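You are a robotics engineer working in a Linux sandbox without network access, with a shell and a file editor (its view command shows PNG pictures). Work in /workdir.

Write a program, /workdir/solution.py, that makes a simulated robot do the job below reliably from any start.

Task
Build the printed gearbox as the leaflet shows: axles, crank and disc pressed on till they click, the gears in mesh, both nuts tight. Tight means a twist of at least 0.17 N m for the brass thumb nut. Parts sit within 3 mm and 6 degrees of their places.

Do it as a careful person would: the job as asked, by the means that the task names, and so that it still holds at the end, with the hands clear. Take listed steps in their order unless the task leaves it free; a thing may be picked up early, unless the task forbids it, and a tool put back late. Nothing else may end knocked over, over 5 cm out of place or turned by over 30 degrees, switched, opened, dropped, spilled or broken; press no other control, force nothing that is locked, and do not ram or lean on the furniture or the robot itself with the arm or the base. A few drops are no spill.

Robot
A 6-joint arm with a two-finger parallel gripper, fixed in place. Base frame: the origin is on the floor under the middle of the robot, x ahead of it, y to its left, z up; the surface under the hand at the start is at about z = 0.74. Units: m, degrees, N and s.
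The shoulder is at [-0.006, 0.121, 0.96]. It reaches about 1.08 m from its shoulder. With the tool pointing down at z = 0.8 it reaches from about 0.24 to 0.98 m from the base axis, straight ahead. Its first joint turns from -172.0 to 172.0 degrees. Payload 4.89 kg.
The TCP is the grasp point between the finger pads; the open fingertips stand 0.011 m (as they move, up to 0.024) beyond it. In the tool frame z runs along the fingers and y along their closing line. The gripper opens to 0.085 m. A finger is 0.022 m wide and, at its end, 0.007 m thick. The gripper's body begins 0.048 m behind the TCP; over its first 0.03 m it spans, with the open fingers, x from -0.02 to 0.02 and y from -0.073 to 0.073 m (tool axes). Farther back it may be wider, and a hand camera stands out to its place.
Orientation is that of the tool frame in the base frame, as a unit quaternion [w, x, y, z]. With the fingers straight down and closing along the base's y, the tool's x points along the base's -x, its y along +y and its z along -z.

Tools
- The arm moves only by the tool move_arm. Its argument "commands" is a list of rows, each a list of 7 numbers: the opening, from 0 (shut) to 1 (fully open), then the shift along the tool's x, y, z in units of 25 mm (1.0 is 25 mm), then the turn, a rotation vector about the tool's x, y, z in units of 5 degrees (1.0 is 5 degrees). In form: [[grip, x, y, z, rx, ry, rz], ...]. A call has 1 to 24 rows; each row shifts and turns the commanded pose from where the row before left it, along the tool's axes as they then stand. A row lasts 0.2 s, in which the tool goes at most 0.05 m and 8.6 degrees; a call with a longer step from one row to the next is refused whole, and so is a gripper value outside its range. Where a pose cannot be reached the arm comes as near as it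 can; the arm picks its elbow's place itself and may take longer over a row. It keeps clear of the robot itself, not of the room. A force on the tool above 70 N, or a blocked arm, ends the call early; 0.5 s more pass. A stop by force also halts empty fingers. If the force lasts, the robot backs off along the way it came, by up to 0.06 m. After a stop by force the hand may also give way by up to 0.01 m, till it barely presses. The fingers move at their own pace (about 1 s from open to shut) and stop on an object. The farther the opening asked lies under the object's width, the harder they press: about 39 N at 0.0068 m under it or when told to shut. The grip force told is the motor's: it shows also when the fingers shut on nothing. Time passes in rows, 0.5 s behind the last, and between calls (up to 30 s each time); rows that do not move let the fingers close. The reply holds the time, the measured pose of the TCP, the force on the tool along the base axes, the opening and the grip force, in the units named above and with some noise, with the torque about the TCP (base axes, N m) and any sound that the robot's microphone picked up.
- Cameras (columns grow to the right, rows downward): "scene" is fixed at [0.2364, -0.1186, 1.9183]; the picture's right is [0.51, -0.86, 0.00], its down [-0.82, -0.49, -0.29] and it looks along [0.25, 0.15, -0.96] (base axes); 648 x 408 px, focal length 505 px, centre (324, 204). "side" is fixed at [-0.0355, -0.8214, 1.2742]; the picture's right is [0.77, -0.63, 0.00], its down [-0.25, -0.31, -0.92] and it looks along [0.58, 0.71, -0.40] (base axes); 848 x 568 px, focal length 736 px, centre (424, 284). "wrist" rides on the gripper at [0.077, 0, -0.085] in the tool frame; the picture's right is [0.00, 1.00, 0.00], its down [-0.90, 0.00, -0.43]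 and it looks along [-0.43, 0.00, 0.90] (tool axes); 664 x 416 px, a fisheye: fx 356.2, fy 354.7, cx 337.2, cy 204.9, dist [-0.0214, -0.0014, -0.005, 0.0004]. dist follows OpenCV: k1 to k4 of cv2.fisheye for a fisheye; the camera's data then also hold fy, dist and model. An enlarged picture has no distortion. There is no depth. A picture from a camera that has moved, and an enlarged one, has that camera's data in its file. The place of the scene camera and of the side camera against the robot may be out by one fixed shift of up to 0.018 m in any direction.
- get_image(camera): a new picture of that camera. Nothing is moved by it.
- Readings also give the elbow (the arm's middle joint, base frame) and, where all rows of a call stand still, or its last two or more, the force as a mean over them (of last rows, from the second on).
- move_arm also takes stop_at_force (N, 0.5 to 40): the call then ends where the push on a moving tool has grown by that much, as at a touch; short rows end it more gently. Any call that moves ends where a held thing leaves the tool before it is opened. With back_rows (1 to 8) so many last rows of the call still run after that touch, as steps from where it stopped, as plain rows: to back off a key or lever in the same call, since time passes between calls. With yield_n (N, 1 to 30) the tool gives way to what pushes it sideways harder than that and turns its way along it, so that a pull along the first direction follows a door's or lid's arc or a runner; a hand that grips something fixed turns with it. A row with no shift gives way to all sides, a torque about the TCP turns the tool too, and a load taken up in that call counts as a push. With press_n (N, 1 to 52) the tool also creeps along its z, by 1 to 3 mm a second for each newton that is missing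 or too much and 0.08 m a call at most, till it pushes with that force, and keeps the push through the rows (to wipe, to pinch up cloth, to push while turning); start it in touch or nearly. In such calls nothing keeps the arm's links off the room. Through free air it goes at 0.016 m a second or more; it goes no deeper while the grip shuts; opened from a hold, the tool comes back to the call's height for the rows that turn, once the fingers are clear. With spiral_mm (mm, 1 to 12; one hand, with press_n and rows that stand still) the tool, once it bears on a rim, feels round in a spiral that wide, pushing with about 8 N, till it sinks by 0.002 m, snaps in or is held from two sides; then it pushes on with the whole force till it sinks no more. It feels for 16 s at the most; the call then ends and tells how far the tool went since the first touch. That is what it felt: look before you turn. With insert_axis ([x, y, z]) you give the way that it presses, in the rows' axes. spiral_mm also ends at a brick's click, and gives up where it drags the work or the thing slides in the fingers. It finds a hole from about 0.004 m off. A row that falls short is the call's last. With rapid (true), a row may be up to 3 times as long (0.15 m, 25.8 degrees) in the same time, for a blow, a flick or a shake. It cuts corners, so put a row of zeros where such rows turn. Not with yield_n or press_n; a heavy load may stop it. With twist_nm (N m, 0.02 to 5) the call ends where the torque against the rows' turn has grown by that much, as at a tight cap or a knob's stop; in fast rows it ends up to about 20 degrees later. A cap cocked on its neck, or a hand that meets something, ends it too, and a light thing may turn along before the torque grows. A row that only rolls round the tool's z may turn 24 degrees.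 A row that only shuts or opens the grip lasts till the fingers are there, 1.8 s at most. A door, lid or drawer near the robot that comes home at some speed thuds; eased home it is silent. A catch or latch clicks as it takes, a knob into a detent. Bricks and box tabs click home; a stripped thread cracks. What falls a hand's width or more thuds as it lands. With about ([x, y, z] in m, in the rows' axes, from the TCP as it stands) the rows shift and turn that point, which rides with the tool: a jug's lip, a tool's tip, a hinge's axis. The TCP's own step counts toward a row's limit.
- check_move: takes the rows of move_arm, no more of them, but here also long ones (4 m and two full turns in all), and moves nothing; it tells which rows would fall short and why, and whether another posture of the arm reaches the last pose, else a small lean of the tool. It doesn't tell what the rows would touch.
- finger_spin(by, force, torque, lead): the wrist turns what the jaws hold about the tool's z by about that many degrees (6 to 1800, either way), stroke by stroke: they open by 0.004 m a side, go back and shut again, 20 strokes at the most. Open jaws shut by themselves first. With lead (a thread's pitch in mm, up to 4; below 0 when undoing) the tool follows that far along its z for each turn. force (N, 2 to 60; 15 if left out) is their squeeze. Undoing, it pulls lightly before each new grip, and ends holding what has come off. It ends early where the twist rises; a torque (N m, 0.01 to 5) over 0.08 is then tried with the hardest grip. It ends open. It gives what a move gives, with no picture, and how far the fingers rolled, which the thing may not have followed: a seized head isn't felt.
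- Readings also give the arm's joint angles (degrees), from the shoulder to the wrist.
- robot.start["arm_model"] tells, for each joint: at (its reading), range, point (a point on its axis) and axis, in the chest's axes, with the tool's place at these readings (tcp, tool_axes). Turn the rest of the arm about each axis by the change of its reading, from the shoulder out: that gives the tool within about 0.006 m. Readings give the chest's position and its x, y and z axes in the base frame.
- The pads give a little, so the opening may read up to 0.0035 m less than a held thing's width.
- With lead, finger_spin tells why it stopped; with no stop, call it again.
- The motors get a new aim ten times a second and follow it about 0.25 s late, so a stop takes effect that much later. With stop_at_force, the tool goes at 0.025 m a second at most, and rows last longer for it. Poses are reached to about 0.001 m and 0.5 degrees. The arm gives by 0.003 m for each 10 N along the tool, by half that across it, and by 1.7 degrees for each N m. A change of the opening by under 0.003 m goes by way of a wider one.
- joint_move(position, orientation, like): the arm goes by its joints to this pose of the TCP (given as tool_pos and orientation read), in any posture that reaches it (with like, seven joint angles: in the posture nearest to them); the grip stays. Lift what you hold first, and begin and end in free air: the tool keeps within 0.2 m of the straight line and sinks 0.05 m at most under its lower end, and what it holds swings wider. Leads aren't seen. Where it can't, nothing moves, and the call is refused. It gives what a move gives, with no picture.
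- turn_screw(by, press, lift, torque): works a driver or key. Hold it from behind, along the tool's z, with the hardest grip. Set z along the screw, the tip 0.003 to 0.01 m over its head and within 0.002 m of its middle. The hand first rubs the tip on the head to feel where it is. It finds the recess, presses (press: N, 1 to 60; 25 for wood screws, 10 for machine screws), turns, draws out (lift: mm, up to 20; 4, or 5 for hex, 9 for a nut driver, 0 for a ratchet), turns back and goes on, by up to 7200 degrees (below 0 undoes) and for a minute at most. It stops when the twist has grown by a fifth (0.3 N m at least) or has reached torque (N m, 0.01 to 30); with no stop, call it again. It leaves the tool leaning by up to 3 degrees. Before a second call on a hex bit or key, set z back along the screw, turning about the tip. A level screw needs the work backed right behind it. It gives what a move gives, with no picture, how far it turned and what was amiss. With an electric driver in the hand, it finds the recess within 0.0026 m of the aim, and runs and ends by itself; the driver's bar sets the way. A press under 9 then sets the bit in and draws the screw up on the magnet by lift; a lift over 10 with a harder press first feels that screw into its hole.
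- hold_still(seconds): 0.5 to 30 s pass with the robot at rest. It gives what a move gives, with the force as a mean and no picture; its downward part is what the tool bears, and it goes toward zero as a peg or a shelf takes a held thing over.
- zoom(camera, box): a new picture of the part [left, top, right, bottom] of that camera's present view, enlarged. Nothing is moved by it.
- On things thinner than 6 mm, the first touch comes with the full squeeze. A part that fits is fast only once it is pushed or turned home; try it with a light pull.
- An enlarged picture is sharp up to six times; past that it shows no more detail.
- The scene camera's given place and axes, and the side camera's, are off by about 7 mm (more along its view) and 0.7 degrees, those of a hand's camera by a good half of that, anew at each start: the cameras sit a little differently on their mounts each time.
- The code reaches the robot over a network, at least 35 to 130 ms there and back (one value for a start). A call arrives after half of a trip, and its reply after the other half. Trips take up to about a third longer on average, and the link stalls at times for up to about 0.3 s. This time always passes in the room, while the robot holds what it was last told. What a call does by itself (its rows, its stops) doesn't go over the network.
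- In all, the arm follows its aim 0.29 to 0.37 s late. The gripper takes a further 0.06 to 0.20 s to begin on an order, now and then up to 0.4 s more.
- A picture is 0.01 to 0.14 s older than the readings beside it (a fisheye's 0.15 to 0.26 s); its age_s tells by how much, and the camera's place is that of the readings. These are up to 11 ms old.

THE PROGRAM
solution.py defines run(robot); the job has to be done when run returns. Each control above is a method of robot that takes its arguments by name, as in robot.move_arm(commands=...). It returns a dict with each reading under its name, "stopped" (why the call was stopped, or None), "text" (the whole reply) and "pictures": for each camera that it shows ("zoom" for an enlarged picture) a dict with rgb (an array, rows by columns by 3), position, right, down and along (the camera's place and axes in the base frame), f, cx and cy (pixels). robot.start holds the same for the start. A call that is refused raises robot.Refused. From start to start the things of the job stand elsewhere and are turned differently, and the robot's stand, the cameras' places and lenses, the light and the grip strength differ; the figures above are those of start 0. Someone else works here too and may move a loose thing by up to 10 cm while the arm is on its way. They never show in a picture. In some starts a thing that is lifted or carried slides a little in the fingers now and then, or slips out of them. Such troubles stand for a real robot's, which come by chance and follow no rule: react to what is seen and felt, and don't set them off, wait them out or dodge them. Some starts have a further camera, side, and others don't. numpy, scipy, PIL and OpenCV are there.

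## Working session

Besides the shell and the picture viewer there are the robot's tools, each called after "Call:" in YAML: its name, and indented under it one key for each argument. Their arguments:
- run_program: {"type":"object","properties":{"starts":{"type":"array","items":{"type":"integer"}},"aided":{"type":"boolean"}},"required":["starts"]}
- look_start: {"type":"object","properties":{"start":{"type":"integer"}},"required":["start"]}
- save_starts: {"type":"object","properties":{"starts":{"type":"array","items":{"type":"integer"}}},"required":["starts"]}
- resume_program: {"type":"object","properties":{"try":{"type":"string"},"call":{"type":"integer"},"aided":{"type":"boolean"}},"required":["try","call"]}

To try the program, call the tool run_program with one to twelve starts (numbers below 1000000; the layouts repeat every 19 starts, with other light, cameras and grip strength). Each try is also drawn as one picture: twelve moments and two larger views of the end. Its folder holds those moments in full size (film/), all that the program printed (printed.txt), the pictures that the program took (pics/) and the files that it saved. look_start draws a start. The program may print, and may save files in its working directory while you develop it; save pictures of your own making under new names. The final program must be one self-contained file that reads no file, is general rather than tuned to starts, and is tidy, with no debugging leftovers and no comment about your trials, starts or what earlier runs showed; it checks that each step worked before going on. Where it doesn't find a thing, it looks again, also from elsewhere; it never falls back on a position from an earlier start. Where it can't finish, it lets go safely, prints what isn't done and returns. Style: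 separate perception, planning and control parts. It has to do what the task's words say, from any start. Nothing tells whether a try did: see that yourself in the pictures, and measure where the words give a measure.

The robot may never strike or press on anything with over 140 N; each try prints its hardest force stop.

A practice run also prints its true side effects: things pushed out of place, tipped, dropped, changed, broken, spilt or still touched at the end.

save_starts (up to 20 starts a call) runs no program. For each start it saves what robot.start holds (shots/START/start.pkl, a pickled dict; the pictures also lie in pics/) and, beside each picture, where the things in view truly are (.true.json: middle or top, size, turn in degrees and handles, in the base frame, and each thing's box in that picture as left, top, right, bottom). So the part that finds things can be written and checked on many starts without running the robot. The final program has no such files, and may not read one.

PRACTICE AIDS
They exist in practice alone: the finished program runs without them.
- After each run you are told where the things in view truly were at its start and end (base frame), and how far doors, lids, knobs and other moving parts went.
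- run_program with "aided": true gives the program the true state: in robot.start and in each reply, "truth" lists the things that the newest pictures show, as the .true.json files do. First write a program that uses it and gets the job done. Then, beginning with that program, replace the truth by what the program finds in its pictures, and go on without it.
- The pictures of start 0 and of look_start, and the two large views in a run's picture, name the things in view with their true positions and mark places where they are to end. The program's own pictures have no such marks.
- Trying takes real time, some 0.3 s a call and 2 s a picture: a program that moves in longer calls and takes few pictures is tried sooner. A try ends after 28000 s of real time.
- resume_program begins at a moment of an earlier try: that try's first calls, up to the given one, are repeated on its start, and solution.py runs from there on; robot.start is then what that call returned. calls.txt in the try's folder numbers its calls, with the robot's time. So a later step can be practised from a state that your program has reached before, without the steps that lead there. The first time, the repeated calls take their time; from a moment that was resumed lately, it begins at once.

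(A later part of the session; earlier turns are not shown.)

```bash
cd /workdir; cat src/e_plan.py src/f_ctl.py
```

```text
@dataclass
class Hold:
    """Where the pads bear on a part (mm): their distance, the stretch of its axis, and the level of the fingertips."""
    width: float
    zone: tuple
    level: float
    yaws: tuple = tuple(range(0, 360, 15))
    x: float = 0


BY_SMALL_WHEEL, BY_BIG_WHEEL = Hold(27.4, (9, 18), 10, tuple(range(15, 360, 30))), Hold(56, (0, 9), -2)
HOLDS = {AXLE: [Hold(8, (10, 70), 45)], SHORT: [Hold(18, (0, 9), 1.5)], MEDIUM: [Hold(18, (0, 18), 4)],
         LONG: [Hold(18, (0, 27), 13)], PILLAR: [Hold(18, (0, 46), 30)], NUT: [Hold(24.6, (0, 11.5), 2)],
         PINION: [Hold(17.8, (18, 66), 46)], RED: [Hold(17.8, (9, 39), 20), BY_BIG_WHEEL],
         BLUE: [BY_SMALL_WHEEL, BY_BIG_WHEEL], GREEN: [BY_SMALL_WHEEL, BY_BIG_WHEEL],
         BAR: [Hold(30, (0, 8), -2, (0, 180))], DISC: [Hold(52, (15, 24), 12)],
         CRANK: [Hold(26, (0, 15), 2, (0, 180)), Hold(12, (21, 40), 24, x=33.2)]}


@dataclass
class Step:
    """A part's place (mm): along the base, the height of its foot over the deck, and the height at which it enters."""
    model: Model
    x: float
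    seat: float
    entry: float = 56
    loose: float = 0    # how far above its seat it comes to rest before it is pressed or screwed home
    clicks: bool = False

    @property
    def place(self):
        return np.array([self.x, 0, DECK + self.seat]) * MM

    def __str__(self):
        return f"the {self.model.name} at x = {self.x:.0f} mm"


STEPS = [*(Step(AXLE, x, -14, 0, 2, True) for x in AXLE_X),
         Step(SHORT, AXLE_X[1], 0), Step(MEDIUM, AXLE_X[2], 0), Step(LONG, AXLE_X[3], 0),
         Step(PINION, AXLE_X[0], 0), Step(BLUE, AXLE_X[1], 9), Step(GREEN, AXLE_X[2], 18), Step(RED, AXLE_X[3], 27),
         Step(PILLAR, -STUD, 0, 68), Step(PILLAR, STUD, 0, 68), Step(MEDIUM, AXLE_X[1], 27), Step(SHORT, AXLE_X[2], 36),
         Step(BAR, 0, 46, 68), Step(NUT, -STUD, 54, 68, 6), Step(NUT, STUD, 54, 68, 6),
         Step(CRANK, AXLE_X[0], 55, 66, 5, True), Step(DISC, AXLE_X[3], 55, 66, 5, True)]
DRIVEN_BY = {BLUE: PINION, GREEN: BLUE, RED: GREEN}
TOOTH = 360 / 26
HOVER = 80 * MM    # the height over the deck at which a part is lined up


@dataclass
class Grip:
    pose: np.ndarray
    width: float
    opening: float
    direct: bool    # whether the part can go to its place without being set down first


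def upright_pitch(held):
    """The lean of the tool at which the part in the hand stands upright."""
    return float(np.degrees(np.arctan2(held.pose[0, 2], -held.pose[2, 2])))


def lowest(pose, gap):
    """The height of the lowest point of the hand, with a margin for the camera."""
    return min(apply(pose, hand_model(round(gap / MM)).corners)[:, 2].min(), apply(pose, HOUSING.corners)[:, 2].min() - 4 * MM)


def setting(held, width):
    """How best to set a part down: the cost, the tool's lean, and its height over the table."""
    options = []
    for tip in range(-120, 121, 5):
        pitch = upright_pitch(held) + tip
        if abs(pitch) < 66:
            pose = frame(axes=hand_axes(0, pitch))
            part, hand = -apply(pose, held.cloud)[:, 2].min(), 1.2 * MM - lowest(pose, width)
            options.append((abs(tip) / 8 + max(0, hand - part) / (2 * MM) + max(0, abs(pitch) - 50) / 10, pitch, max(part, hand)))
    return min(options, default=(np.inf, 0, 0))


class Planner:
    """Chooses grips, and the poses of the hand at a part's place, from what is known of the bench."""

    def __init__(self, kinematics, bench):
        self.kinematics, self.bench = kinematics, bench

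    def space(self, *extra, without=None):
        loose = [part for part in self.bench.loose if part is not without]
        return Space(self.kinematics, self.bench.table, [*self.bench.fixed, *loose, *extra])

    def reaches(self, pose, rise, slack=0):
        return all(self.kinematics.posture(shifted(pose, UP * z)).possible(slack) for z in (0, rise))

    def wanted_yaw(self, model):
        """The turn that a part should have on the base, and the period after which it is as good again."""
        if model in DRIVEN_BY:
            driver = next(part for part in self.bench.fitted if part.model is DRIVEN_BY[model])
            return TOOTH / 2 - driver.yaw * 12 / 26, TOOTH
        return 0, model.period if model in (BAR, CRANK) else 0

    def seated(self, held, step, yaw):
        """The pose of the tool, turned about so, at which the part in the hand is in its place."""
        base, (wanted, period) = self.bench.base, self.wanted_yaw(step.model)
        pose = frame(axes=hand_axes(yaw, upright_pitch(held)))
        if period:
            pose = frame(yaw=wrap(base.yaw + wanted - held.at(pose @ held.pose).yaw, period)) @ pose
        return shifted(pose, apply(base.pose, step.place) - apply(pose, held.position))

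    def seating(self, held, width, step, slack=0):
        """The best such pose, with the fingers across the base if they can be; None if there is none."""
        space, options = self.space(), []
        for turn in sorted(range(0, 360, 15), key=lambda turn: abs(wrap(turn, 180))):
            pose = self.seated(held, step, self.bench.base.yaw + turn)
            roll = abs(self.kinematics.posture(pose).roll)
            if self.reaches(pose, HOVER - step.seat * MM, slack) and roll < (140 if step.model is NUT else 163) + 4 * slack:
                floor = pose[2, 3] - fingertip(width) - 12 * MM
                room = min(space.room(pose, gap, above=floor) for gap in (width, width + 10 * MM))
                if room > -slack * MM and lowest(pose, width) > self.bench.table + 10 * MM:
                    options.append((abs(wrap(turn, 180)) / 30 + roll / 180 + max(0, 1 - room / (3 * MM)), len(options), pose))
            if options and min(options)[0] < abs(wrap(turn, 180)) / 30:
                break
        return min(options)[2] if options else None

    def pushing(self, point, height):
        """Poses of the shut hand, straight above a point, from which it can press on it."""
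        space = self.space()
        for turn in sorted(range(0, 360, 15), key=lambda turn: abs(wrap(turn - 90, 180))):
            pose = frame(point + UP * fingertip(0), axes=hand_axes(self.bench.base.yaw + turn))
            if self.reaches(pose, height) and space.room(pose, 0, above=point[2] + MM) > 2 * MM:
                yield shifted(pose, UP * height)

    def parking(self, held, width, near):
        """A pose of the tool that sets the part down on a free spot within easy reach; None if there is none."""
        _, pitch, height = setting(held, width)
        space, origin = self.space(), self.kinematics.origin
        runs = [np.arange(low + 0.1, high - 0.1, 0.02) for low, high in BENCH_TOP]
        spots = [self.bench.support(apply(self.bench.pose, (x, y, 0))) for x, y in product(*runs)]
        spots = [spot for spot in spots if 0.42 < length((spot - origin)[:2]) < 0.75]
        for spot in sorted(spots, key=lambda spot: length(spot - near)):
            others = space.points[space.points[:, 2] > spot[2] + MM]
            if spot[2] > self.bench.table + 10 * MM or length((others - spot)[:, :2]).min() < held.model.radius + 0.04:
                continue
            for turn in sorted(range(-180, 180, 30), key=abs):
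                pose = frame(UP * (spot[2] + height), axes=hand_axes(heading(spot - origin) + turn, pitch))
                pose = shifted(pose, (spot - apply(pose, held.middle)) * [1, 1, 0])
                if self.reaches(pose, 0.08) and space.room(pose, width + 20 * MM, above=spot[2] + MM) > 12 * MM:
                    return pose
        return None

    def grip_options(self, part):
        """Ways to take a part with their costs, the cheapest first: hold, yaw, lean, shift across, lift and spare opening."""
        axis, options = part.pose[:3, 2], []
        for rank, hold in enumerate(HOLDS[part.model]):
            yaws = part.yaw + np.array(hold.yaws) if abs(axis[2]) > 0.96 else heading(axis) + np.array([0, 180])
            for yaw, pitch in product(yaws, (0, *(side * lean for lean in (8, 16, 24, 32, 40, 45, 50, 60) for side in (-1, 1)))):
                askew = np.degrees(np.arccos(np.clip(-hand_axes(yaw, pitch)[:, 2] @ axis, -1, 1)))
                cost = 3 * rank + askew / 10 + max(0, abs(pitch) - 45) / 5 + (2 if pitch else 0)
                options += [(cost + abs(shift) / 5 + lift / 4 + (14 - spare) / 8, hold, yaw, pitch, shift * MM, lift * MM, spare * MM)
                            for shift, lift, spare in product((0, -4, 4, -8, 8), (0, 2, 4.5, 8), (14, 7))]
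        return sorted(options, key=lambda option: option[0])

    def grip(self, part, step):
        """The best grip on a part for a step; None if there is none."""
        ground = self.bench.support(part.middle)[2]
        around, itself = self.space(without=part), Space(self.kinematics, ground, [part])
        around.keep_near(part.middle, 0.4)
        best, least = None, np.inf
        for cost, hold, yaw, pitch, shift, lift, spare in self.grip_options(part):
            if cost >= least:
                break
            width, axes = hold.width * MM, hand_axes(yaw, pitch)
            first, last = max(hold.level, hold.zone[0]), hold.zone[1]
            pinch = apply(part.pose, np.array([hold.x, 0, (first + last) / 2]) * MM)
            pose = frame(pinch + axes @ (shift, 0, ((first + last) / 2 - hold.level) * MM - fingertip(width)), axes=axes)
            pose = shifted(pose, UP * (lift + max(0, ground + 1.2 * MM - lowest(pose, width))))
            held = part.at(inverse(pose) @ part.pose)
            line = apply(held.pose, [(hold.x * MM, 0, z * MM) for z in np.arange(hold.zone[0] + 0.5, hold.zone[1])])
            contact = ((abs(line[:, 0]) < 9.5 * MM) & (line[:, 2] < fingertip(width)) & (line[:, 2] > -0.015)).sum()
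            cost += 2 * max(0, 1 - contact / (last - first))
            if contact < 3 or cost >= least or not self.reaches(pose, part.model.height + 0.02):
                continue
            room = min(around.room(pose, gap, above=ground + MM) for gap in (width + spare, width + 2 * MM))
            cost += max(0, 7 - room / MM) / 2 + abs(self.kinematics.posture(pose).roll) / 400
            if room < 0.6 * MM or cost >= least or itself.room(pose, width + 3 * MM, above=ground) < 0.2 * MM:
                continue
            way_out = min(around.room(shifted(pose, UP * z), width + spare) for z in (0.03, 0.06, 0.09))
            cost += np.clip(10 - way_out / MM, 0, 12) / 2
            plain = hold is HOLDS[part.model][0] and abs(upright_pitch(held)) < 3 and not (shift and part.model is NUT)
            direct = (plain or part.model in (AXLE, BAR)) and self.seating(held, width, step) is not None
            if not direct:
                cost += np.inf if part.model is AXLE else 3 + setting(held, width)[0]
            if cost < least:
                best, least = Grip(pose, width, width + spare, direct), cost
        return best


# ======================================================================== control

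GIVE = 0.3 * MM    # how far the arm gives along the tool for each newton


class Arm:
    """The robot's calls in terms of poses."""

    def __init__(self, robot):
        self.robot = robot
        self.kinematics = Kinematics(robot.start)
        self.lens = robot.start["pictures"].get("wrist") or robot.get_image(camera="wrist")["pictures"]["wrist"]
        self.bias = apply(View(self.lens).stated, inverse(CAMERA_ON_TOOL)[:3, 3]) - robot.start["tool_pos"]
        self.mount = np.eye(4)
        self.held = None        # the part in the hand, in the tool's frame
        self.clicked = False    # whether a click was heard since this was last cleared
        self.read(robot.start)
        self.lose_track()
        self.opening = min(self.gap, WIDEST)

    @property
    def load(self):
        return self.held.at(self.pose @ self.held.pose)

    def read(self, reply):
        w, x, y, z = reply["orientation"]
        self.pose = frame(reply["tool_pos"] + self.bias, axes=Rotation.from_quat([x, y, z, w]).as_matrix())
        self.gap, self.squeeze = reply["finger_gap"], reply["finger_force"]
        self.force, self.reply = np.array(reply["ft_force"]), reply
        self.clicked = self.clicked or bool(re.search("heard:.*(snap|click)", reply["text"]))
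        return reply

    def follow(self, poses, still=1, **options):
        """Runs through the poses; tells whether the arm got through without a stop."""
        grip = float(np.clip(self.opening / WIDEST, 0, 1))
        poses = [*poses] + [poses[-1] if poses else self.aim] * still
        for first in range(0, len(poses), 24):
            path = [self.aim, *poses[first:first + 24]]
            steps = [inverse(before) @ after for before, after in zip(path, path[1:])]
            rows = [[grip, *(step[:3, 3] / 0.025).tolist(), *(rotation_vector(step) / 5).tolist()] for step in steps]
            stopped = self.read(self.robot.move_arm(commands=rows, **options))["stopped"]
            self.track(path, stopped, "press_n" in options)
            if stopped:
                return False
        return True

    def track(self, path, stopped, pressed):
        """Keeps up with the commanded pose, from which the next rows will start."""
        here = self.pose[:3, 3]
        strides = length(np.diff([pose[:3, 3] for pose in path], axis=0))
        self.aim = path[-1]
        self.doubt += (0.003 * strides.sum()) ** 2
        if stopped and "on the row's line" in stopped:
            row = min(int(re.search(r"row (\d+)", stopped).group(1)), len(path) - 1)
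            before, line = path[row - 1], path[row][:3, 3] - path[row - 1][:3, 3]
            self.aim = shifted(before, line * ((here - before[:3, 3]) @ line) / (line @ line + 1e-12))
        elif stopped or "out of reach" in self.reply["text"]:
            self.lose_track()
        elif pressed:
            self.aim = shifted(self.aim, UP * (here[2] - self.aim[2, 3] - self.force[2] * GIVE))
            self.doubt += (0.5 * MM) ** 2
        elif strides.sum() > 2 * MM and length(self.force) < 2:
            scatter = (0.5 * MM if strides.max() < 6 * MM else 1.4 * MM) ** 2
            gain = self.doubt / (self.doubt + scatter)
            self.aim = shifted(self.aim, gain * (here - self.aim[:3, 3]))
            self.aim = turned(self.aim, 0.3 * rotation_vector(self.pose @ inverse(self.aim)), self.aim[:3, 3])
            self.doubt *= 1 - gain

    def lose_track(self):
        self.aim, self.doubt = self.pose, MM ** 2

    def move(self, goal, step=45 * MM, **options):
        return self.follow(self.kinematics.blend(self.aim, goal, step), **options)

    def shift(self, offset, **options):
        return self.move(shifted(self.aim, offset), **options)

    def set_fingers(self, opening, **options):
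        self.opening = opening
        self.follow([], **options)

    def spin(self, **options):
        """Spins what is between the fingers, and tells whether the twist rose."""
        stopped = self.read(self.robot.finger_spin(**options))["stopped"]
        self.opening = self.gap
        self.lose_track()
        return "twist" in (stopped or "")

    def view(self, centre=None, radius=0.0):
        """A picture from the hand camera: all that it sees, or an enlarged part around a point."""
        if centre is None:
            picture = self.robot.get_image(camera="wrist")["pictures"]["wrist"]
        else:
            whole = View(self.lens)
            whole.stated = self.pose @ CAMERA_ON_TOOL
            whole.remount(self.mount)
            half = np.clip(radius / whole.pixel(centre), 56, whole.size[1] / 2)
            middle = np.clip(whole.project(centre), half, whole.size - half)
            box = np.r_[middle - half, middle + half].round().astype(int).tolist()
            picture = self.robot.zoom(camera="wrist", box=box)["pictures"]["zoom"]
        view = View(picture, self.mount)
        self.pose = view.stated @ inverse(CAMERA_ON_TOOL)
        view.blockers.append(Thing(hand_model(round(self.gap / MM)), self.pose))
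        return view
```

```bash
cd /workdir; cat src/g_scout.py src/h_build.py
```

```text
class Mishap(Exception):
    """Something went amiss that another attempt may mend."""


SURVEY = [(-0.36, 0.67), (-0.12, 0.67), (0.12, 0.67), (0.02, 0.26), (-0.12, 0.26), (-0.36, 0.26),
          (-0.36, -0.15), (-0.12, -0.15), (0.12, -0.15)]
#              aside, distance, turn, pitch, roll, bearing
CALIBRATION = [(0, 0.27, 0, -15, 0, 25), (0, 0.27, 0, 30, 0, 20), (0, 0.2, 0, 0, 0, 15), (0.12, 0.33, 0, 0, 0, 15),
               (-0.12, 0.33, 0, 0, 0, 15), (0, 0.27, 80, 15, 20, 15), (0, 0.22, 140, 0, 0, 15),
               (0, 0.27, -80, 15, -20, 15), (0, 0.36, -130, 10, 0, 15)]


class Scout:
    """Takes the hand about the bench, and keeps up with what stands where."""

    def __init__(self, arm):
        self.arm = arm
        self.bench = Bench(self.glimpse())
        self.planner = Planner(arm.kinematics, self.bench)

    def glimpse(self):
        """The bench's frame from any camera; the arm swings aside till one of them shows it."""
        arm, pictures = self.arm, self.arm.robot.start["pictures"]
        for swing in (0, -45, 45, -90, 90, None):
            for picture in pictures.values():
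                pose = find_bench(View(picture), TABLE)
                if pose is not None:
                    return pose
            if swing is not None:
                arm.move(frame(direction(swing) * 0.5 + UP * (TABLE + 0.42), axes=hand_axes(swing)), still=2)
                pictures = {name: arm.robot.get_image(camera=name)["pictures"][name] for name in pictures}
        raise Mishap("no camera shows the bridge bar")

    def outward(self, point):
        return heading(point - self.arm.kinematics.origin)

    def travel(self, goals, space=None):
        """Goes to the first of the goals to which there is a clear way, and tells whether there was one."""
        arm, space = self.arm, space or self.planner.space()
        for goal in islice(goals, 10):
            route = space.route(arm.aim, goal, arm.gap, arm.held)
            if route is not None:
                if not arm.follow(route, still=2) or length(arm.pose[:3, 3] - goal[:3, 3]) > 8 * MM:
                    raise Mishap("the hand was stopped on its way")
                return True
        return False

    def masked(self, view, *things):
        """The view behind some things and the part in the hand."""
        return view.behind([*things, self.arm.load] if self.arm.held else things)

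    def scan(self, wishes, distance, *doubtful):
        """Whole pictures of some points, each from about a given side."""
        space = self.planner.space(*doubtful)
        return [self.masked(self.arm.view()) for target, yaw in wishes
                if self.travel(space.viewpoints(target, distance, yaw, 15), space)]

    def survey(self, *doubtful, turn=0):
        bench = self.bench.pose
        return self.scan([(apply(bench, (x, y, 0)), heading(bench[:3, 0]) + turn) for x, y in SURVEY], 0.37, *doubtful)

    def scan_around(self, point):
        return self.scan([(point, self.outward(point) + turn) for turn in (0, 70, -70)], 0.33)

    def explore(self):
        """Finds the fixtures, the base, the error of the camera's mount and the parts."""
        bench = self.bench
        for turn in (0, 40, -40):
            doubtful = [bench.leaflet.at(shifted(bench.leaflet.pose, bench.pose[:3, :3] @ (-0.02, y, 0))) for y in (-0.11, 0.09)]
            views = self.survey(*doubtful, turn=turn)
            bench.find_fixtures(views)
            if self.calibrate(find_base([view.behind([bench.leaflet]) for view in views], bench.pose)):
                break
        else:
            raise Mishap("the base was not found")
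        for view in views:
            view.remount(self.arm.mount)
        bench.find_fixtures(views)
        bench.find_parts(views)

    def calibrate(self, base):
        """Finds the camera's mount from pictures of the base, and tells whether they agree."""
        bench, deck, views = self.bench, base.position + UP * DECK * MM, []
        space, yaw = Space(self.arm.kinematics, bench.table + 0.075, [bench.leaflet]), self.outward(deck)
        for aside, distance, turn, *lean in CALIBRATION:
            pose = space.lookout(deck + direction(yaw + 90) * aside, distance, yaw + turn, *lean)
            if space.free(pose) and self.travel([pose], space):
                views.append(self.arm.view(deck, 0.13))
        if len(views) < 4:
            return False
        mount, base = calibrate(views, base)
        if base.match > 0.6:
            self.arm.mount, bench.base, bench.pose[2, 3] = mount, base, base.position[2]
        return base.match > 0.6

    def seek(self, model, near):
        """Looks for a kind of part around a point, and then all over the bench."""
        bench = self.bench
        for look in (lambda: self.scan_around(bench.support(near)), self.survey, lambda: self.survey(turn=50)):
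            if sum(part.model is model for part in bench.loose) < bench.needed[model]:
                bench.find_parts(look())

    def close_up(self, part, turn=0):
        """An enlarged picture of a loose part with nothing before it."""
        space = self.planner.space()
        others = [thing for thing in space.things if thing is not part]
        if not self.travel(space.viewpoints(part.middle, 0.2, self.outward(part.middle) + turn, 20, others), space):
            raise Mishap(f"there is no way to look at the {part.model.name}")
        return self.arm.view(part.middle, max(part.model.radius, part.model.height / 2) + 0.025).behind(self.bench.fixed)

    def examine(self, part):
        """A loose part as it looks from close by, or None if it is gone; the bench is brought up to date."""
        bench, views = self.bench, []
        tip = min((0, *part.model.tips), key=lambda tip: abs(tip - tilt(part.pose)))
        ground = np.r_[part.cloud[:, :2].mean(0), part.cloud[:, 2].min()]
        for turn in (0, 70):
            views.append(self.close_up(part, turn))
            fit = fit_part(views, part.model, tip, ground)
            if fit.match > 0.55 and not tip or fit.match < 0.2:
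                break
        bench.loose.remove(part)
        if fit.match < LIKELY:
            self.seek(part.model, part.middle)
            return None
        whole = self.arm.view().behind(bench.fixed)
        near = [other for other in bench.loose if length(other.middle - fit.middle) < 0.2 and whole.shows(other.cloud).mean() > 0.8]
        bench.loose.append(fit)
        for other in near:
            if other in bench.loose and refit([whole], other).match < 0.22:
                bench.loose.remove(other)
                self.seek(other.model, other.middle)
        return fit if fit in bench.loose else None

    def seek_base(self):
        bench = self.bench
        base = find_base([view.behind([bench.leaflet]) for view in self.scan_around(bench.base.position)], bench.pose)
        bench.base = base.at(frame(np.r_[base.position[:2], bench.table], base.yaw))

    def on_pin(self, step):
        """The part of a step on its pin, or None if it does not show there from any of three sides."""
        bench, place = self.bench, apply(self.bench.base.pose, step.place)
        for turn in (None, 90, -90):
            if turn is not None:
                self.travel(self.planner.space().viewpoints(place, 0.22, bench.base.yaw + turn, 30))
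            view = self.arm.view(place, 0.09)
            bench.follow_base(view.behind([Thing(step.model, bench.base.pose @ frame(step.place))]))
            part = fit_on_pin(view.behind(bench.fixed), step.model, bench.base, step.place, (step.entry - step.seat) * MM)
            if part.match > 0.5:
                return part
        return None


class Builder:
    """Fetches the parts and fits them, checking each one before the next."""

    def __init__(self, arm, scout):
        self.arm, self.scout, self.bench, self.planner = arm, scout, scout.bench, scout.planner
        self.width = 0.0        # of the part in the hand, between the pads
        self.slid = 0.0         # how far that part was seen to slide in the fingers
        self.entered = False    # whether the part of this step may be on its pin
        self.last_seen = self.bench.base.position

    # ---------------------------------------------------------------- taking a part

    def choose(self, step):
        """A loose part for the step, seen from close by, and a grip on it."""
        awkward = []
        for _ in range(6):
            if not any(part.model is step.model for part in self.bench.loose):
                self.scout.seek(step.model, self.last_seen)
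            parts = [part for part in self.bench.loose if part.model is step.model and part not in awkward]
            if not parts:
                break
            part = self.scout.examine(min(parts, key=lambda part: (part.match < 0.5, length(part.middle - self.bench.base.middle))))
            if part is not None:
                grip = self.planner.grip(part, step)
                if grip is not None:
                    return part, grip
                awkward.append(part)
        raise Mishap(f"no {step.model.name} " + ("can be gripped" if awkward else "was found"))

    def grasp(self, part, grip):
        """Comes down on a part, shuts the fingers, and sees how it sits in them."""
        arm, radius = self.arm, max(part.model.radius, 0.03) + 0.01
        rise = UP * (part.cloud[:, 2].max() + 8 * MM - lowest(grip.pose, grip.width))
        arm.set_fingers(grip.opening)
        if not self.scout.travel([shifted(grip.pose, rise)]):
            raise Mishap(f"there is no way to the {part.model.name}")
        self.last_seen = part.middle
        seen = refit([arm.view(part.middle, radius).behind(self.bench.fixed)], part)
        if seen.match < 0.3:
            raise Mishap(f"the {part.model.name} is no longer there")
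        if not arm.move(shifted(grip.pose, seen.middle - part.middle), step=5 * MM, stop_at_force=8):
            raise Mishap(f"the fingers met something at the {part.model.name}")
        arm.set_fingers(0, still=2)
        if abs(arm.gap + 0.5 * MM - grip.width) > 3 * MM:
            arm.set_fingers(grip.opening)
            raise Mishap(f"the fingers did not shut on the {part.model.name}")
        view = arm.view(part.middle, radius).behind(self.bench.fixed)
        across = (grip.pose[:3, 3] - part.position) @ grip.pose[:3, 1]
        centred = shifted(seen.pose, arm.pose[:3, 1] * ((arm.pose[:3, 3] - seen.position) @ arm.pose[:3, 1] - across))
        held = refit([view], seen.at(centred), 2 * MM)
        arm.held, self.width, self.slid = held.at(inverse(arm.pose) @ held.pose), grip.width, 0.0
        self.bench.loose = [other for other in self.bench.loose if other is not part]

    def lift(self, height):
        arm = self.arm
        arm.move(arm.kinematics.drawn_in(shifted(arm.aim, UP * height)), step=10 * MM)
        self.check_hold()

    def check_hold(self):
        if self.arm.gap < self.width - 5 * MM:
            raise Mishap(f"the {self.arm.held.model.name} slipped out of the fingers")

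    def look_at_hold(self, view):
        arm = self.arm
        load = fit_in_hand(view, arm.load, arm.pose)
        self.slid += length(load.middle - arm.load.middle)
        arm.held = load.at(inverse(arm.pose) @ load.pose)

    def let_go(self, clear_of):
        """Opens the fingers and takes them up above a height."""
        arm = self.arm
        arm.held = None
        arm.set_fingers(min(self.width + 10 * MM, WIDEST), still=2)
        self.rise(clear_of)

    def rise(self, level):
        arm = self.arm
        bottom = min(lowest(arm.aim, arm.gap), arm.load.cloud[:, 2].min() if arm.held else np.inf)
        arm.move(arm.kinematics.drawn_in(shifted(arm.aim, UP * max(0.0, level - bottom))), step=15 * MM)
        if not arm.held:
            arm.set_fingers(WIDEST, still=2)

    def park(self):
        """Sets the part in the hand down on a free spot."""
        arm = self.arm
        for height in (0.03, None):
            pose = self.planner.parking(arm.held, self.width, self.last_seen)
            if pose is None or not self.scout.travel([shifted(pose, UP * (height or 0.012))]):
                raise Mishap(f"there is no place to set the {arm.held.model.name} down")
            self.check_hold()
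            if height:
                self.look_at_hold(arm.view(arm.load.middle, 0.06))
        arm.move(shifted(pose, -UP * (MM + self.slid)), step=2 * MM, stop_at_force=4)
        load = arm.load
        tip = min((0, *load.model.tips), key=lambda tip: abs(tip - tilt(load.pose)))
        part = resting(load.model, tip, heading(load.pose[:3, 2]) if tip else load.yaw, self.bench.support(load.cloud.mean(0)))
        part.match, self.last_seen = LIKELY, part.middle
        self.let_go(load.cloud[:, 2].max() + 0.02)
        self.bench.loose.append(part)

    def fetch(self, step):
        """Takes a part for the step, setting it down and taking it anew where the first grip will not do."""
        for _ in range(4):
            part, grip = self.choose(step)
            self.grasp(part, grip)
            self.lift(0.03)
            if grip.direct:
                return
            self.park()
        raise Mishap(f"the {step.model.name} could not be taken upright")

    # ---------------------------------------------------------------- fitting it

    def hand_yaw(self):
        return heading(self.arm.aim[:3, 1]) - 90

    def height(self, step):
        """How far the part in the hand is above its place."""
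        return self.arm.load.position[2] - apply(self.bench.base.pose, step.place)[2]

    def line_up(self, step):
        """Brings the part just over its pin or hole, as the pictures show the two."""
        arm, planner = self.arm, self.planner
        for _ in range(3):
            seated = planner.seating(arm.held, self.width, step, slack=2)
            if seated is None or not self.scout.travel([shifted(seated, UP * (HOVER - step.seat * MM))]):
                self.park()
                raise Mishap("there is no way to its place with this grip")
            self.last_seen = arm.load.middle
            if self.sight(step) < 3 * MM:
                break
        else:
            raise Mishap("it could not be lined up")
        if step.model is AXLE:
            self.sink(step, 12 * MM, 15 * MM)
            self.sight(step)
        for _ in range(3):
            self.sink(step, 7 * MM, 3 * MM)
            self.sink(step, 3.5 * MM, 2 * MM)
            if self.offset(step) < 0.6 * MM:
                break

    def sink(self, step, over, stride):
        seated = self.planner.seated(self.arm.held, step, self.hand_yaw())
        self.arm.move(shifted(seated, UP * ((step.entry - step.seat) * MM + over + self.slid)), step=stride)
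        self.check_hold()

    def offset(self, step):
        return length((self.arm.load.position - apply(self.bench.base.pose, step.place))[:2])

    def sight(self, step):
        """Sees the part and the base anew, and tells how far the part is out of line."""
        self.check_hold()
        view = self.arm.view(self.arm.load.position, 0.07)
        self.look_at_hold(view)
        if not self.bench.follow_base(self.scout.masked(view)):
            self.scout.seek_base()
            return np.inf
        return self.offset(step) + tilt(self.arm.load.pose) * MM / 2

    def downward(self):
        """What tells a pressing call which way is down."""
        down = -self.arm.aim[2, :3]
        return {} if down[2] > 0.9995 else {"insert_axis": down.tolist()}

    def lower(self, step):
        """Slides the part down its pin till it bears; where it catches on the way, it is eased on."""
        arm = self.arm
        self.entered = True
        enough = (step.loose + 3.5) * MM
        for attempt in range(6):
            before = self.height(step)
            arm.shift(-UP * (before + 4 * MM + self.slid), step=2.5 * MM, stop_at_force=5 if step.model is NUT else 9)
            self.check_hold()
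            if self.height(step) < enough:
                return
            if step.model in DRIVEN_BY and self.height(step) < 13 * MM:
                arm.shift(UP * (arm.force[2] * GIVE + 3 * MM), step=3 * MM)
                arm.move(turned(arm.aim, UP * TOOTH * 0.3, arm.load.position))
            elif attempt > 1 and before - self.height(step) < MM:
                break
            else:
                arm.follow([], still=2, press_n=5 if step.model is NUT else 8, spiral_mm=3, **self.downward())
                self.check_hold()
        raise Mishap(f"it stuck {self.height(step) / MM:.0f} mm above its place")

    def ease(self):
        self.arm.shift(UP * max(0.0, self.arm.force[2] - 1) * GIVE)

    def fasten(self, step):
        """Presses or screws the part home if it needs that, and takes the hand off it."""
        arm = self.arm
        if step.clicks:
            arm.follow([], still=4, press_n=0.5 * arm.squeeze, **self.downward())
        self.ease()
        if step.model is NUT:
            self.tighten()
        self.let_go(self.bench.table + (DECK + max(step.seat + step.model.height / MM, 68) + 25) * MM)
        if step.clicks and not arm.clicked:
            self.push_home(step)

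    def push_home(self, step):
        """Presses on a part with the shut fingertips till it clicks."""
        arm, part = self.arm, self.scout.on_pin(step)
        if part is None:
            raise Mishap("it does not show on its pin")
        face = apply(part.pose, UP * max(solid.high for solid in part.model.solids if solid.distance(np.zeros(2)) < 0))
        arm.set_fingers(0, still=2)
        poses = self.planner.pushing(face, 0.03)
        if not self.scout.travel(poses):
            raise Mishap("there is no way to press on it")
        arm.shift(-UP * 0.035, step=3 * MM, stop_at_force=5)
        for force in (15, 25, 35, 45):
            if not arm.clicked:
                arm.follow([], still=4, press_n=force)
        self.rise(face[2] + 0.05)
        if not arm.clicked:
            raise Mishap("it did not click")

    def tighten(self):
        """Runs the nut down till it is tight, and tries it."""
        arm = self.arm
        arm.held = None
        for _ in range(7):
            twisted = arm.spin(by=1800, lead=1.0, torque=0.25)
            if arm.gap < self.width:
                raise Mishap("it came off its stud")
            if twisted:
                arm.set_fingers(0, still=2)
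                if not arm.move(turned(arm.aim, -UP * 16, arm.aim[:3, 3]), twist_nm=0.2):
                    return
        raise Mishap("it did not come tight")

    def inspect(self, step):
        """Checks by a picture that the part is in its place, and enters it as fitted."""
        part = self.scout.on_pin(step)
        if part is None:
            self.entered = False
            raise Mishap("it does not show in its place")
        local = inverse(self.bench.base.pose) @ part.pose
        if local[2, 3] - step.place[2] > 2.5 * MM:
            raise Mishap(f"it sits {(local[2, 3] - step.place[2]) / MM:.0f} mm too high")
        self.bench.fitted.append(Thing(step.model, frame(step.place, heading(local[:3, 0]))))

    def bring(self, step):
        """Gets a part into the hand, on its pin or just over it."""
        if not self.arm.held and self.entered:
            part = self.scout.on_pin(step)
            grip = part and self.planner.grip(part, step)
            if grip:
                self.grasp(part, grip)
                return
        self.entered = self.arm.clicked = False
        if not self.arm.held:
            self.fetch(step)
        self.line_up(step)

    def withdraw(self):
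        """After a mishap: takes the hand up, with the part if it still has it."""
        arm = self.arm
        if arm.held and arm.gap < self.width - 5 * MM:
            self.last_seen, arm.held = arm.load.middle, None
            self.entered = self.entered or self.bench.base.distance(self.last_seen - UP * (self.last_seen[2] - self.bench.table))[0] < 0
        elif not arm.held and arm.opening < arm.gap:
            arm.set_fingers(min(arm.gap + 10 * MM, WIDEST), still=2)
        self.rise(self.bench.table + DECK * MM + HOVER)

    def carry_out(self, step):
        """Does a step, mending what goes amiss; tells whether it is done."""
        self.entered = False
        for _ in range(8):
            try:
                self.bring(step)
                self.lower(step)
                self.fasten(step)
                self.inspect(step)
                return True
            except Mishap as mishap:
                print(f"{step}: {mishap}")
                self.withdraw()
        return False

    def finish(self):
        """Leaves the hand empty, open and well above the work."""
        if self.arm.held:
            self.park()
        self.rise(self.bench.table + 0.2)


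def run(robot):
    arm, done = Arm(robot), 0
    try:
        scout = Scout(arm)
        scout.explore()
        builder = Builder(arm, scout)
        while done < len(STEPS) and builder.carry_out(STEPS[done]):
            done += 1
        builder.finish()
    except (Mishap, robot.Refused) as trouble:
        print(f"Stopped: {trouble}")
    print("Not done: " + ", ".join(map(str, STEPS[done:])) if done < len(STEPS) else "The gearbox is built.")
```

```bash
cd /workdir; cat tail_dev.py tr.sh show.py t33.py t34.py; ls runs/014_start1 runs/014_start4
```

```text
# ---- development logging
import pickle as _pk, time as _time, traceback as _tb, builtins as _bi
np.set_printoptions(suppress=True, linewidth=220, precision=4)
_out = open('trace.txt', 'w'); _pics = []; _S = {}
def _log(*a):
    _bi.print(f"{_S.get('t', 0):7.1f}", *a, file=_out, flush=True)
def print(*a):
    _bi.print(f"{_S.get('t', 0):.0f}", *a); _log('!!', *a)
def _fmt(t):
    if t is None: return 'None'
    return f"{t.model.name} {(t.position * 1000).round(1)} yaw {t.yaw:.1f} tilt {tilt(t.pose):.1f} m {t.match:.2f}"
_read = Arm.read
def _read2(self, reply):
    _read(self, reply); _S['t'] = reply['time']; _S['arm'] = self
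    extra = [l for l in reply['text'].split('\n') if l and not l.startswith(('time', 'tool_pos', 'orientation', 'ft_force', 'moment', 'finger_', 'joint', 'elbow', 'chest', 'stopped', 'mean force', 'truth'))]
    import sys
    f = sys._getframe(1); names = []
    while f and len(names) < 3:
        if f.f_code.co_name not in ('follow', 'move', 'shift', '_w', '<listcomp>', '<lambda>'): names.append(f.f_code.co_name)
        f = f.f_back
    h = ''
    if self.held is not None and 'bench' in _S: h = 'held@' + str((apply(inverse(_S['bench'].base.pose), self.load.position) * 1000 - [0, 0, DECK]).round(1))
    _log('  ', '<'.join(names[:2]), (self.pose[:3, 3] * 1000).round(1), h, 'F', reply['ft_force'], 'Mz', reply['moment'][2], 'gap', reply['finger_gap'], reply['finger_force'], str(extra)[:200] if extra else '', (reply['stopped'] or '')[:130])
    return reply
Arm.read = _read2
_view = Arm.view
def _view2(self, centre=None, radius=0.0):
    import sys
    v = _view(self, centre, radius); f = sys._getframe(1); names = []
    while f and len(names) < 2:
        if f.f_code.co_name not in ('view', '_w', '<listcomp>', '<lambda>'): names.append(f.f_code.co_name)
        f = f.f_back
    v.entry = dict(n=len(_pics), t=_S['t'], tag='<'.join(names), step=_S.get('step'), jpg=cv2.imencode('.jpg', v.rgb, [1, 96, cv2.IMWRITE_JPEG_SAMPLING_FACTOR, cv2.IMWRITE_JPEG_SAMPLING_FACTOR_444])[1], stated=v.stated, focal=v.focal, centre=v.centre, dist=v.fisheye, gap=self.gap, mount=self.mount, things=[],
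                   blockers=[(b.model.name, b.pose) for b in (_S['bench'].fixed if 'bench' in _S and _S['bench'].base else [])], held=self.held and (self.held.model.name, self.held.pose))
    _pics.append(v.entry); _log('   pic', v.entry['n'], v.entry['tag']); _S['view'] = v
    return v
Arm.view = _view2
def _note(t):
    if t is not None and 'view' in _S: _S['view'].entry['things'].append((t.model.name, t.pose, t.match))
def _wrap(owner, name, after):
    old = getattr(owner, name) if owner else globals()[name]
    def _w(*a, **k):
        t0 = _time.process_time(); r = old(*a, **k); after(r, _time.process_time() - t0, *a); return r
    if owner: setattr(owner, name, _w)
    else: globals()[name] = _w
def _a(r, dt, views, model, tip, point):
    if views[-1].fisheye is None: _note(r); _log(' fit', _fmt(r))
_wrap(None, 'fit_part', _a)
def _a(r, dt, views, part, *a):
    _note(r)
    if views[0].fisheye is None or r.match < 0.4: _log(' refit', _fmt(r), 'moved', ((r.position - part.position) * 1000).round(1))
_wrap(None, 'refit', _a)
def _a(r, dt, view, part, tool):
    _note(r); d = (inverse(tool) @ r.pose)[:3, 3] - (inverse(tool) @ part.pose)[:3, 3]
    _log(' in hand', r.model.name, 'SLID' if length(d) > .0007 else '', 'moved', (d * 1000).round(1), 'tilt %.1f m %.2f (was %.2f)' % (tilt(r.pose), r.match, part.match))
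_wrap(None, 'fit_in_hand', _a)
def _a(r, dt, view, model, base, place, span):
    _note(r); _log(' on pin', model.name, ((apply(inverse(base.pose), r.position) - place) * 1000).round(1), 'yaw %.1f m %.2f' % (wrap(r.yaw - base.yaw), r.match))
_wrap(None, 'fit_on_pin', _a)
def _a(r, dt, self, view): _note(self.base); _log(' base', r, _fmt(self.base))
_wrap(Bench, 'follow_base', _a)
def _a(r, dt, self, base): _S['bench'] = self.bench; _log('calibrated', r, (self.arm.mount[:3, 3] * 1000).round(1), self.bench.base and _fmt(self.bench.base))
_wrap(Scout, 'calibrate', _a)
def _a(r, dt, self, views): _log('parts %.0fs' % dt, '; '.join(f"{p.model.name} {(p.position[:2] * 1000).round()} {p.match:.2f}" + (' t%d' % tilt(p.pose) if tilt(p.pose) > 5 else '') for p in self.loose))
_wrap(Bench, 'find_parts', _a)
def _a(r, dt, self, part, step): _log(' grip %.0fs' % dt, r and f"pitch {180 - tilt(r.pose):.0f} yaw {heading(r.pose[:3, 1]) - 90:.0f} held {((inverse(r.pose) @ part.pose)[:3, 3] * 1000).round(1)} w {r.width:.3f} o {r.opening:.3f} direct {r.direct}")
_wrap(Planner, 'grip', _a)
_carry = Builder.carry_out
def _carry2(self, step):
    _S['step'] = STEPS.index(step); _log('=====', _S['step'], step); return _carry(self, step)
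Builder.carry_out = _carry2
_run = run
def run(robot):
    try: _run(robot)
    except Exception: print(_tb.format_exc()[-1500:])
    b = _S.get('bench')
    _pk.dump(dict(pics=_pics, bench=b and dict(pose=b.pose, leaflet=b.leaflet.pose, trays=[t.pose for t in b.trays])), open('log.pkl', 'wb')); _out.close()
#!/bin/bash
# tr.sh run from to
awk -v a=$2 -v b=$3 '$1+0>=a && $1+0<=b' runs/$1/trace.txt | sed -E 's/stopped in row//; s/the force on the tool changed by as much as was asked.*/FORCE/; s/it sank and bears again.*(\[.the tool went)/SANK \1/; s/the tool went since the first touch//; s/ +/ /g; s/<carry_out//' | cut -c1-${4:-200}
from sv import *
def LOG(r): return pickle.load(open(glob.glob(f'/workdir/runs/{r}/log.pkl')[0],'rb'))
def mk2(e):
    e=dict(e,rgb=cv2.imdecode(e['jpg'],1)); return mk(e,e['mount'])
if __name__=='__main__':
    ims=[]
    for r,ns in zip(sys.argv[2::2],sys.argv[3::2]):
        L=LOG(r)['pics']
        for n in ns.split(','):
            e=L[int(n.rstrip('r'))]; v=mk2(e); v.blockers+=[Thing(MODELS[a],p) for a,p in e['blockers'] if a not in [t[0] for t in e['things']]]
            im=overlay(v,[] if n.endswith('r') else [Thing(MODELS[t[0]],t[1]) for t in e['things']]); cv2.putText(im,f"{r[-7:]} {n} {e['tag']}",(5,22),0,.7,(0,255,255),2); ims.append(im)
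    mont(ims[:12],'v/a.png',int(sys.argv[1]),1560//int(sys.argv[1]))
from show import *
def inhand(e,size=520,half=.03):
    """picture re-projected on the tool's plane, centred on the held part"""
    v=mk2(e); tool=v.stated@inverse(CAMERA_ON_TOOL); return v,tool
def warp(v,tool,c,half=.028,size=390):
    eye=apply(inverse(tool),v.eye); d=(c-eye)/length(c-eye); r=np.array([0,1.,0]); dn=np.cross(d,r)
    g=np.linspace(-half,half,size); P=c+g[None,:,None]*r+g[:,None,None]*dn
    return v.sample(v.rgb,v.project(apply(tool,P)))[:,:,::-1].copy()
if __name__=='__main__':
    ims=[]
    for r,ns in zip(sys.argv[1::2],sys.argv[2::2]):
        L=LOG(r)['pics']; ns=list(map(int,ns.split(',')))
        for a,b in zip(ns[::2],ns[1::2]):
            h=Thing(MODELS[L[b]['held'][0]],L[b]['held'][1]); c=h.middle
            W=[warp(*inhand(L[n]),c,max(.025,min(h.model.height*.6,.05))) for n in (a,b)]
            ims+=[W[0],W[1],np.dstack([W[0][...,1],W[0][...,1],W[1][...,1]])]
    mont(ims,'v/a.png',6 if len(ims)>3 else 3,260 if len(ims)>3 else 520)
from show import *
exec(open('src/e_plan.py').read().split('@dataclass\nclass Grip')[0].split('@dataclass\nclass Step')[0]) if 0 else None
for r in sys.argv[1:]:
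    L=LOG(r); P=L['pics']; prev=None
    for e in P:
        if e['tag'].startswith('sight') or e['tag'].startswith('on_pin'):
            v=mk2(e); tool=v.stated@inverse(CAMERA_ON_TOOL); B=Bench(L['bench']['pose']); bl=[Thing(MODELS[a],p) for a,p in e['blockers']]
            B.base=[b for b in bl if b.model is BASE][0]; B.fitted=[b.at(inverse(B.base.pose)@b.pose) for b in bl if b.model in PARTS]; txt=''
            if e['held']:
                h=Thing(MODELS[e['held'][0]],tool@e['held'][1],.75); t0=time.time(); f=fit_in_hand(v,h,tool); txt=f"{h.model.name} {((inverse(tool)@f.pose)[:3,3]*1000-e['held'][1][:3,3]*1000).round(1)} tilt {tilt(f.pose):.1f} {f.match:.2f} {time.time()-t0:.1f}s"; v=v.behind([f])
            else: v=v.behind([Thing(STEPS[e['step']].model,B.base.pose@frame(STEPS[e['step']].place))])
            old=[t for t in e['things'] if t[0]=='base'][0]; t0=time.time(); wm=refine([v.behind(p for p in B.assembly if p.model in TURNING)],B.framework,(1,1,0,0,0,.5)).match; ok=B.follow_base(v)
            print(e['n'],txt,'| base',ok,((B.base.position-old[1][:3,3])*1000).round(1)[:2],round(wm,2),round(B.base.match,2),f'{time.time()-t0:.1f}s')
runs/014_start1:
calls.txt
film
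film.png
log.pkl
pics
printed.txt
solution.py
trace.txt

runs/014_start4:
calls.txt
film
film.png
log.pkl
pics
printed.txt
solution.py
trace.txt
```

```bash
cd /workdir; for k in 1 2 3 4 6 7 8 9; do echo == $k; cat runs/014_start$k/printed.txt | cut -c1-150 | head -14; done; grep -n "=====\|!!" runs/014_start1/trace.txt | head
```

```text
== 1
244 the axle at x = 19 mm: it stuck 19 mm above its place
254 the axle at x = 19 mm: it could not be lined up
338 the axle at x = 19 mm: it does not show on its pin
428 the axle at x = 19 mm: it stuck 10 mm above its place
507 the axle at x = 19 mm: it does not show on its pin
657 the axle at x = 19 mm: there is no way to look at the axle
679 the axle at x = 19 mm: there is no way to look at the axle
700 the axle at x = 19 mm: there is no way to look at the axle
719 Not done: the axle at x = 19 mm, the axle at x = 58 mm, the short spacer at x = -19 mm, the medium spacer at x = 19 mm, the long spacer at x = 58 
== 2
285 the axle at x = 58 mm: it stuck 13 mm above its place
354 the axle at x = 58 mm: it does not show on its pin
424 the axle at x = 58 mm: no axle can be gripped
441 the axle at x = 58 mm: no axle can be gripped
458 the axle at x = 58 mm: no axle can be gripped
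474 the axle at x = 58 mm: no axle can be gripped
491 the axle at x = 58 mm: no axle can be gripped
510 the axle at x = 58 mm: no axle can be gripped
524 Not done: the axle at x = 58 mm, the short spacer at x = -19 mm, the medium spacer at x = 19 mm, the long spacer at x = 58 mm, the pinion at x = -
== 3
137 the axle at x = -58 mm: it sits 12 mm too high
169 the axle at x = -58 mm: it stuck 12 mm above its place
225 the axle at x = -58 mm: it stuck 23 mm above its place
235 the axle at x = -58 mm: it could not be lined up
319 the axle at x = -58 mm: it does not show on its pin
403 the axle at x = -58 mm: it stuck 19 mm above its place
537 the axle at x = 19 mm: it sits 11 mm too high
568 the axle at x = 19 mm: it stuck 10 mm above its place
624 the axle at x = 19 mm: it stuck 23 mm above its place
678 the axle at x = 19 mm: it stuck 19 mm above its place
682 the axle at x = 19 mm: the axle slipped out of the fingers
822 the axle at x = 19 mm: there is no way to look at the axle
845 the axle at x = 19 mm: there is no way to look at the axle
850 the axle at x = 19 mm: there is no way to look at the axle
== 4
296 the medium spacer at x = 19 mm: the medium spacer is no longer there
1739 the thumb nut at x = 104 mm: it did not come tight
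2229 the thumb nut at x = 104 mm: it did not come tight
2372 The gearbox is built.
== 6
554 the output gear at x = 58 mm: the output gear is no longer there
1321 The gearbox is built.
== 7
180 the axle at x = -58 mm: it stuck 16 mm above its place
237 the axle at x = -58 mm: it stuck 9 mm above its place
298 the axle at x = -58 mm: it stuck 7 mm above its place
308 the axle at x = -58 mm: it could not be lined up
360 the axle at x = -58 mm: it stuck 6 mm above its place
425 the axle at x = -58 mm: it does not show on its pin
516 the axle at x = -58 mm: it stuck 12 mm above its place
526 the axle at x = -58 mm: it could not be lined up
548 Not done: the axle at x = -58 mm, the axle at x = -19 mm, the axle at x = 19 mm, the axle at x = 58 mm, the short spacer at x = -19 mm, the medium
== 8
164 the axle at x = -58 mm: it stuck 14 mm above its place
174 the axle at x = -58 mm: it could not be lined up
257 the axle at x = -58 mm: it does not show on its pin
411 the axle at x = -19 mm: it does not show on its pin
532 the axle at x = 19 mm: no axle can be gripped
563 the axle at x = 19 mm: no axle can be gripped
594 the axle at x = 19 mm: no axle can be gripped
706 the axle at x = 19 mm: there is no way to look at the axle
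744 the axle at x = 19 mm: there is no way to look at the axle
760 the axle at x = 19 mm: there is no way to look at the axle
778 the axle at x = 19 mm: there is no way to look at the axle
793 the axle at x = 19 mm: there is no way to look at the axle
806 Not done: the axle at x = 19 mm, the axle at x = 58 mm, the short spacer at x = -19 mm, the medium spacer at x = 19 mm, the long spacer at x = 58 
== 9
172 the axle at x = -58 mm: it stuck 16 mm above its place
326 the axle at x = 58 mm: the axle slipped out of the fingers
417 the axle at x = 58 mm: there is no way to look at the axle
442 the axle at x = 58 mm: there is no way to look at the axle
446 the axle at x = 58 mm: there is no way to look at the axle
450 the axle at x = 58 mm: there is no way to look at the axle
455 the axle at x = 58 mm: there is no way to look at the axle
460 the axle at x = 58 mm: there is no way to look at the axle
465 the axle at x = 58 mm: there is no way to look at the axle
472 Not done: the axle at x = 58 mm, the short spacer at x = -19 mm, the medium spacer at x = 19 mm, the long spacer at x = 58 mm, the pinion at x = -
41:   67.8 ===== 0 the axle at x = -58 mm
79:  137.9 ===== 1 the axle at x = -19 mm
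115:  175.9 ===== 2 the axle at x = 19 mm
149:  244.5 !! the axle at x = 19 mm: it stuck 19 mm above its place
163:  254.4 !! the axle at x = 19 mm: it could not be lined up
209:  337.7 !! the axle at x = 19 mm: it does not show on its pin
258:  427.9 !! the axle at x = 19 mm: it stuck 10 mm above its place
300:  506.9 !! the axle at x = 19 mm: it does not show on its pin
355:  657.2 !! the axle at x = 19 mm: there is no way to look at the axle
367:  679.2 !! the axle at x = 19 mm: there is no way to look at the axle
```

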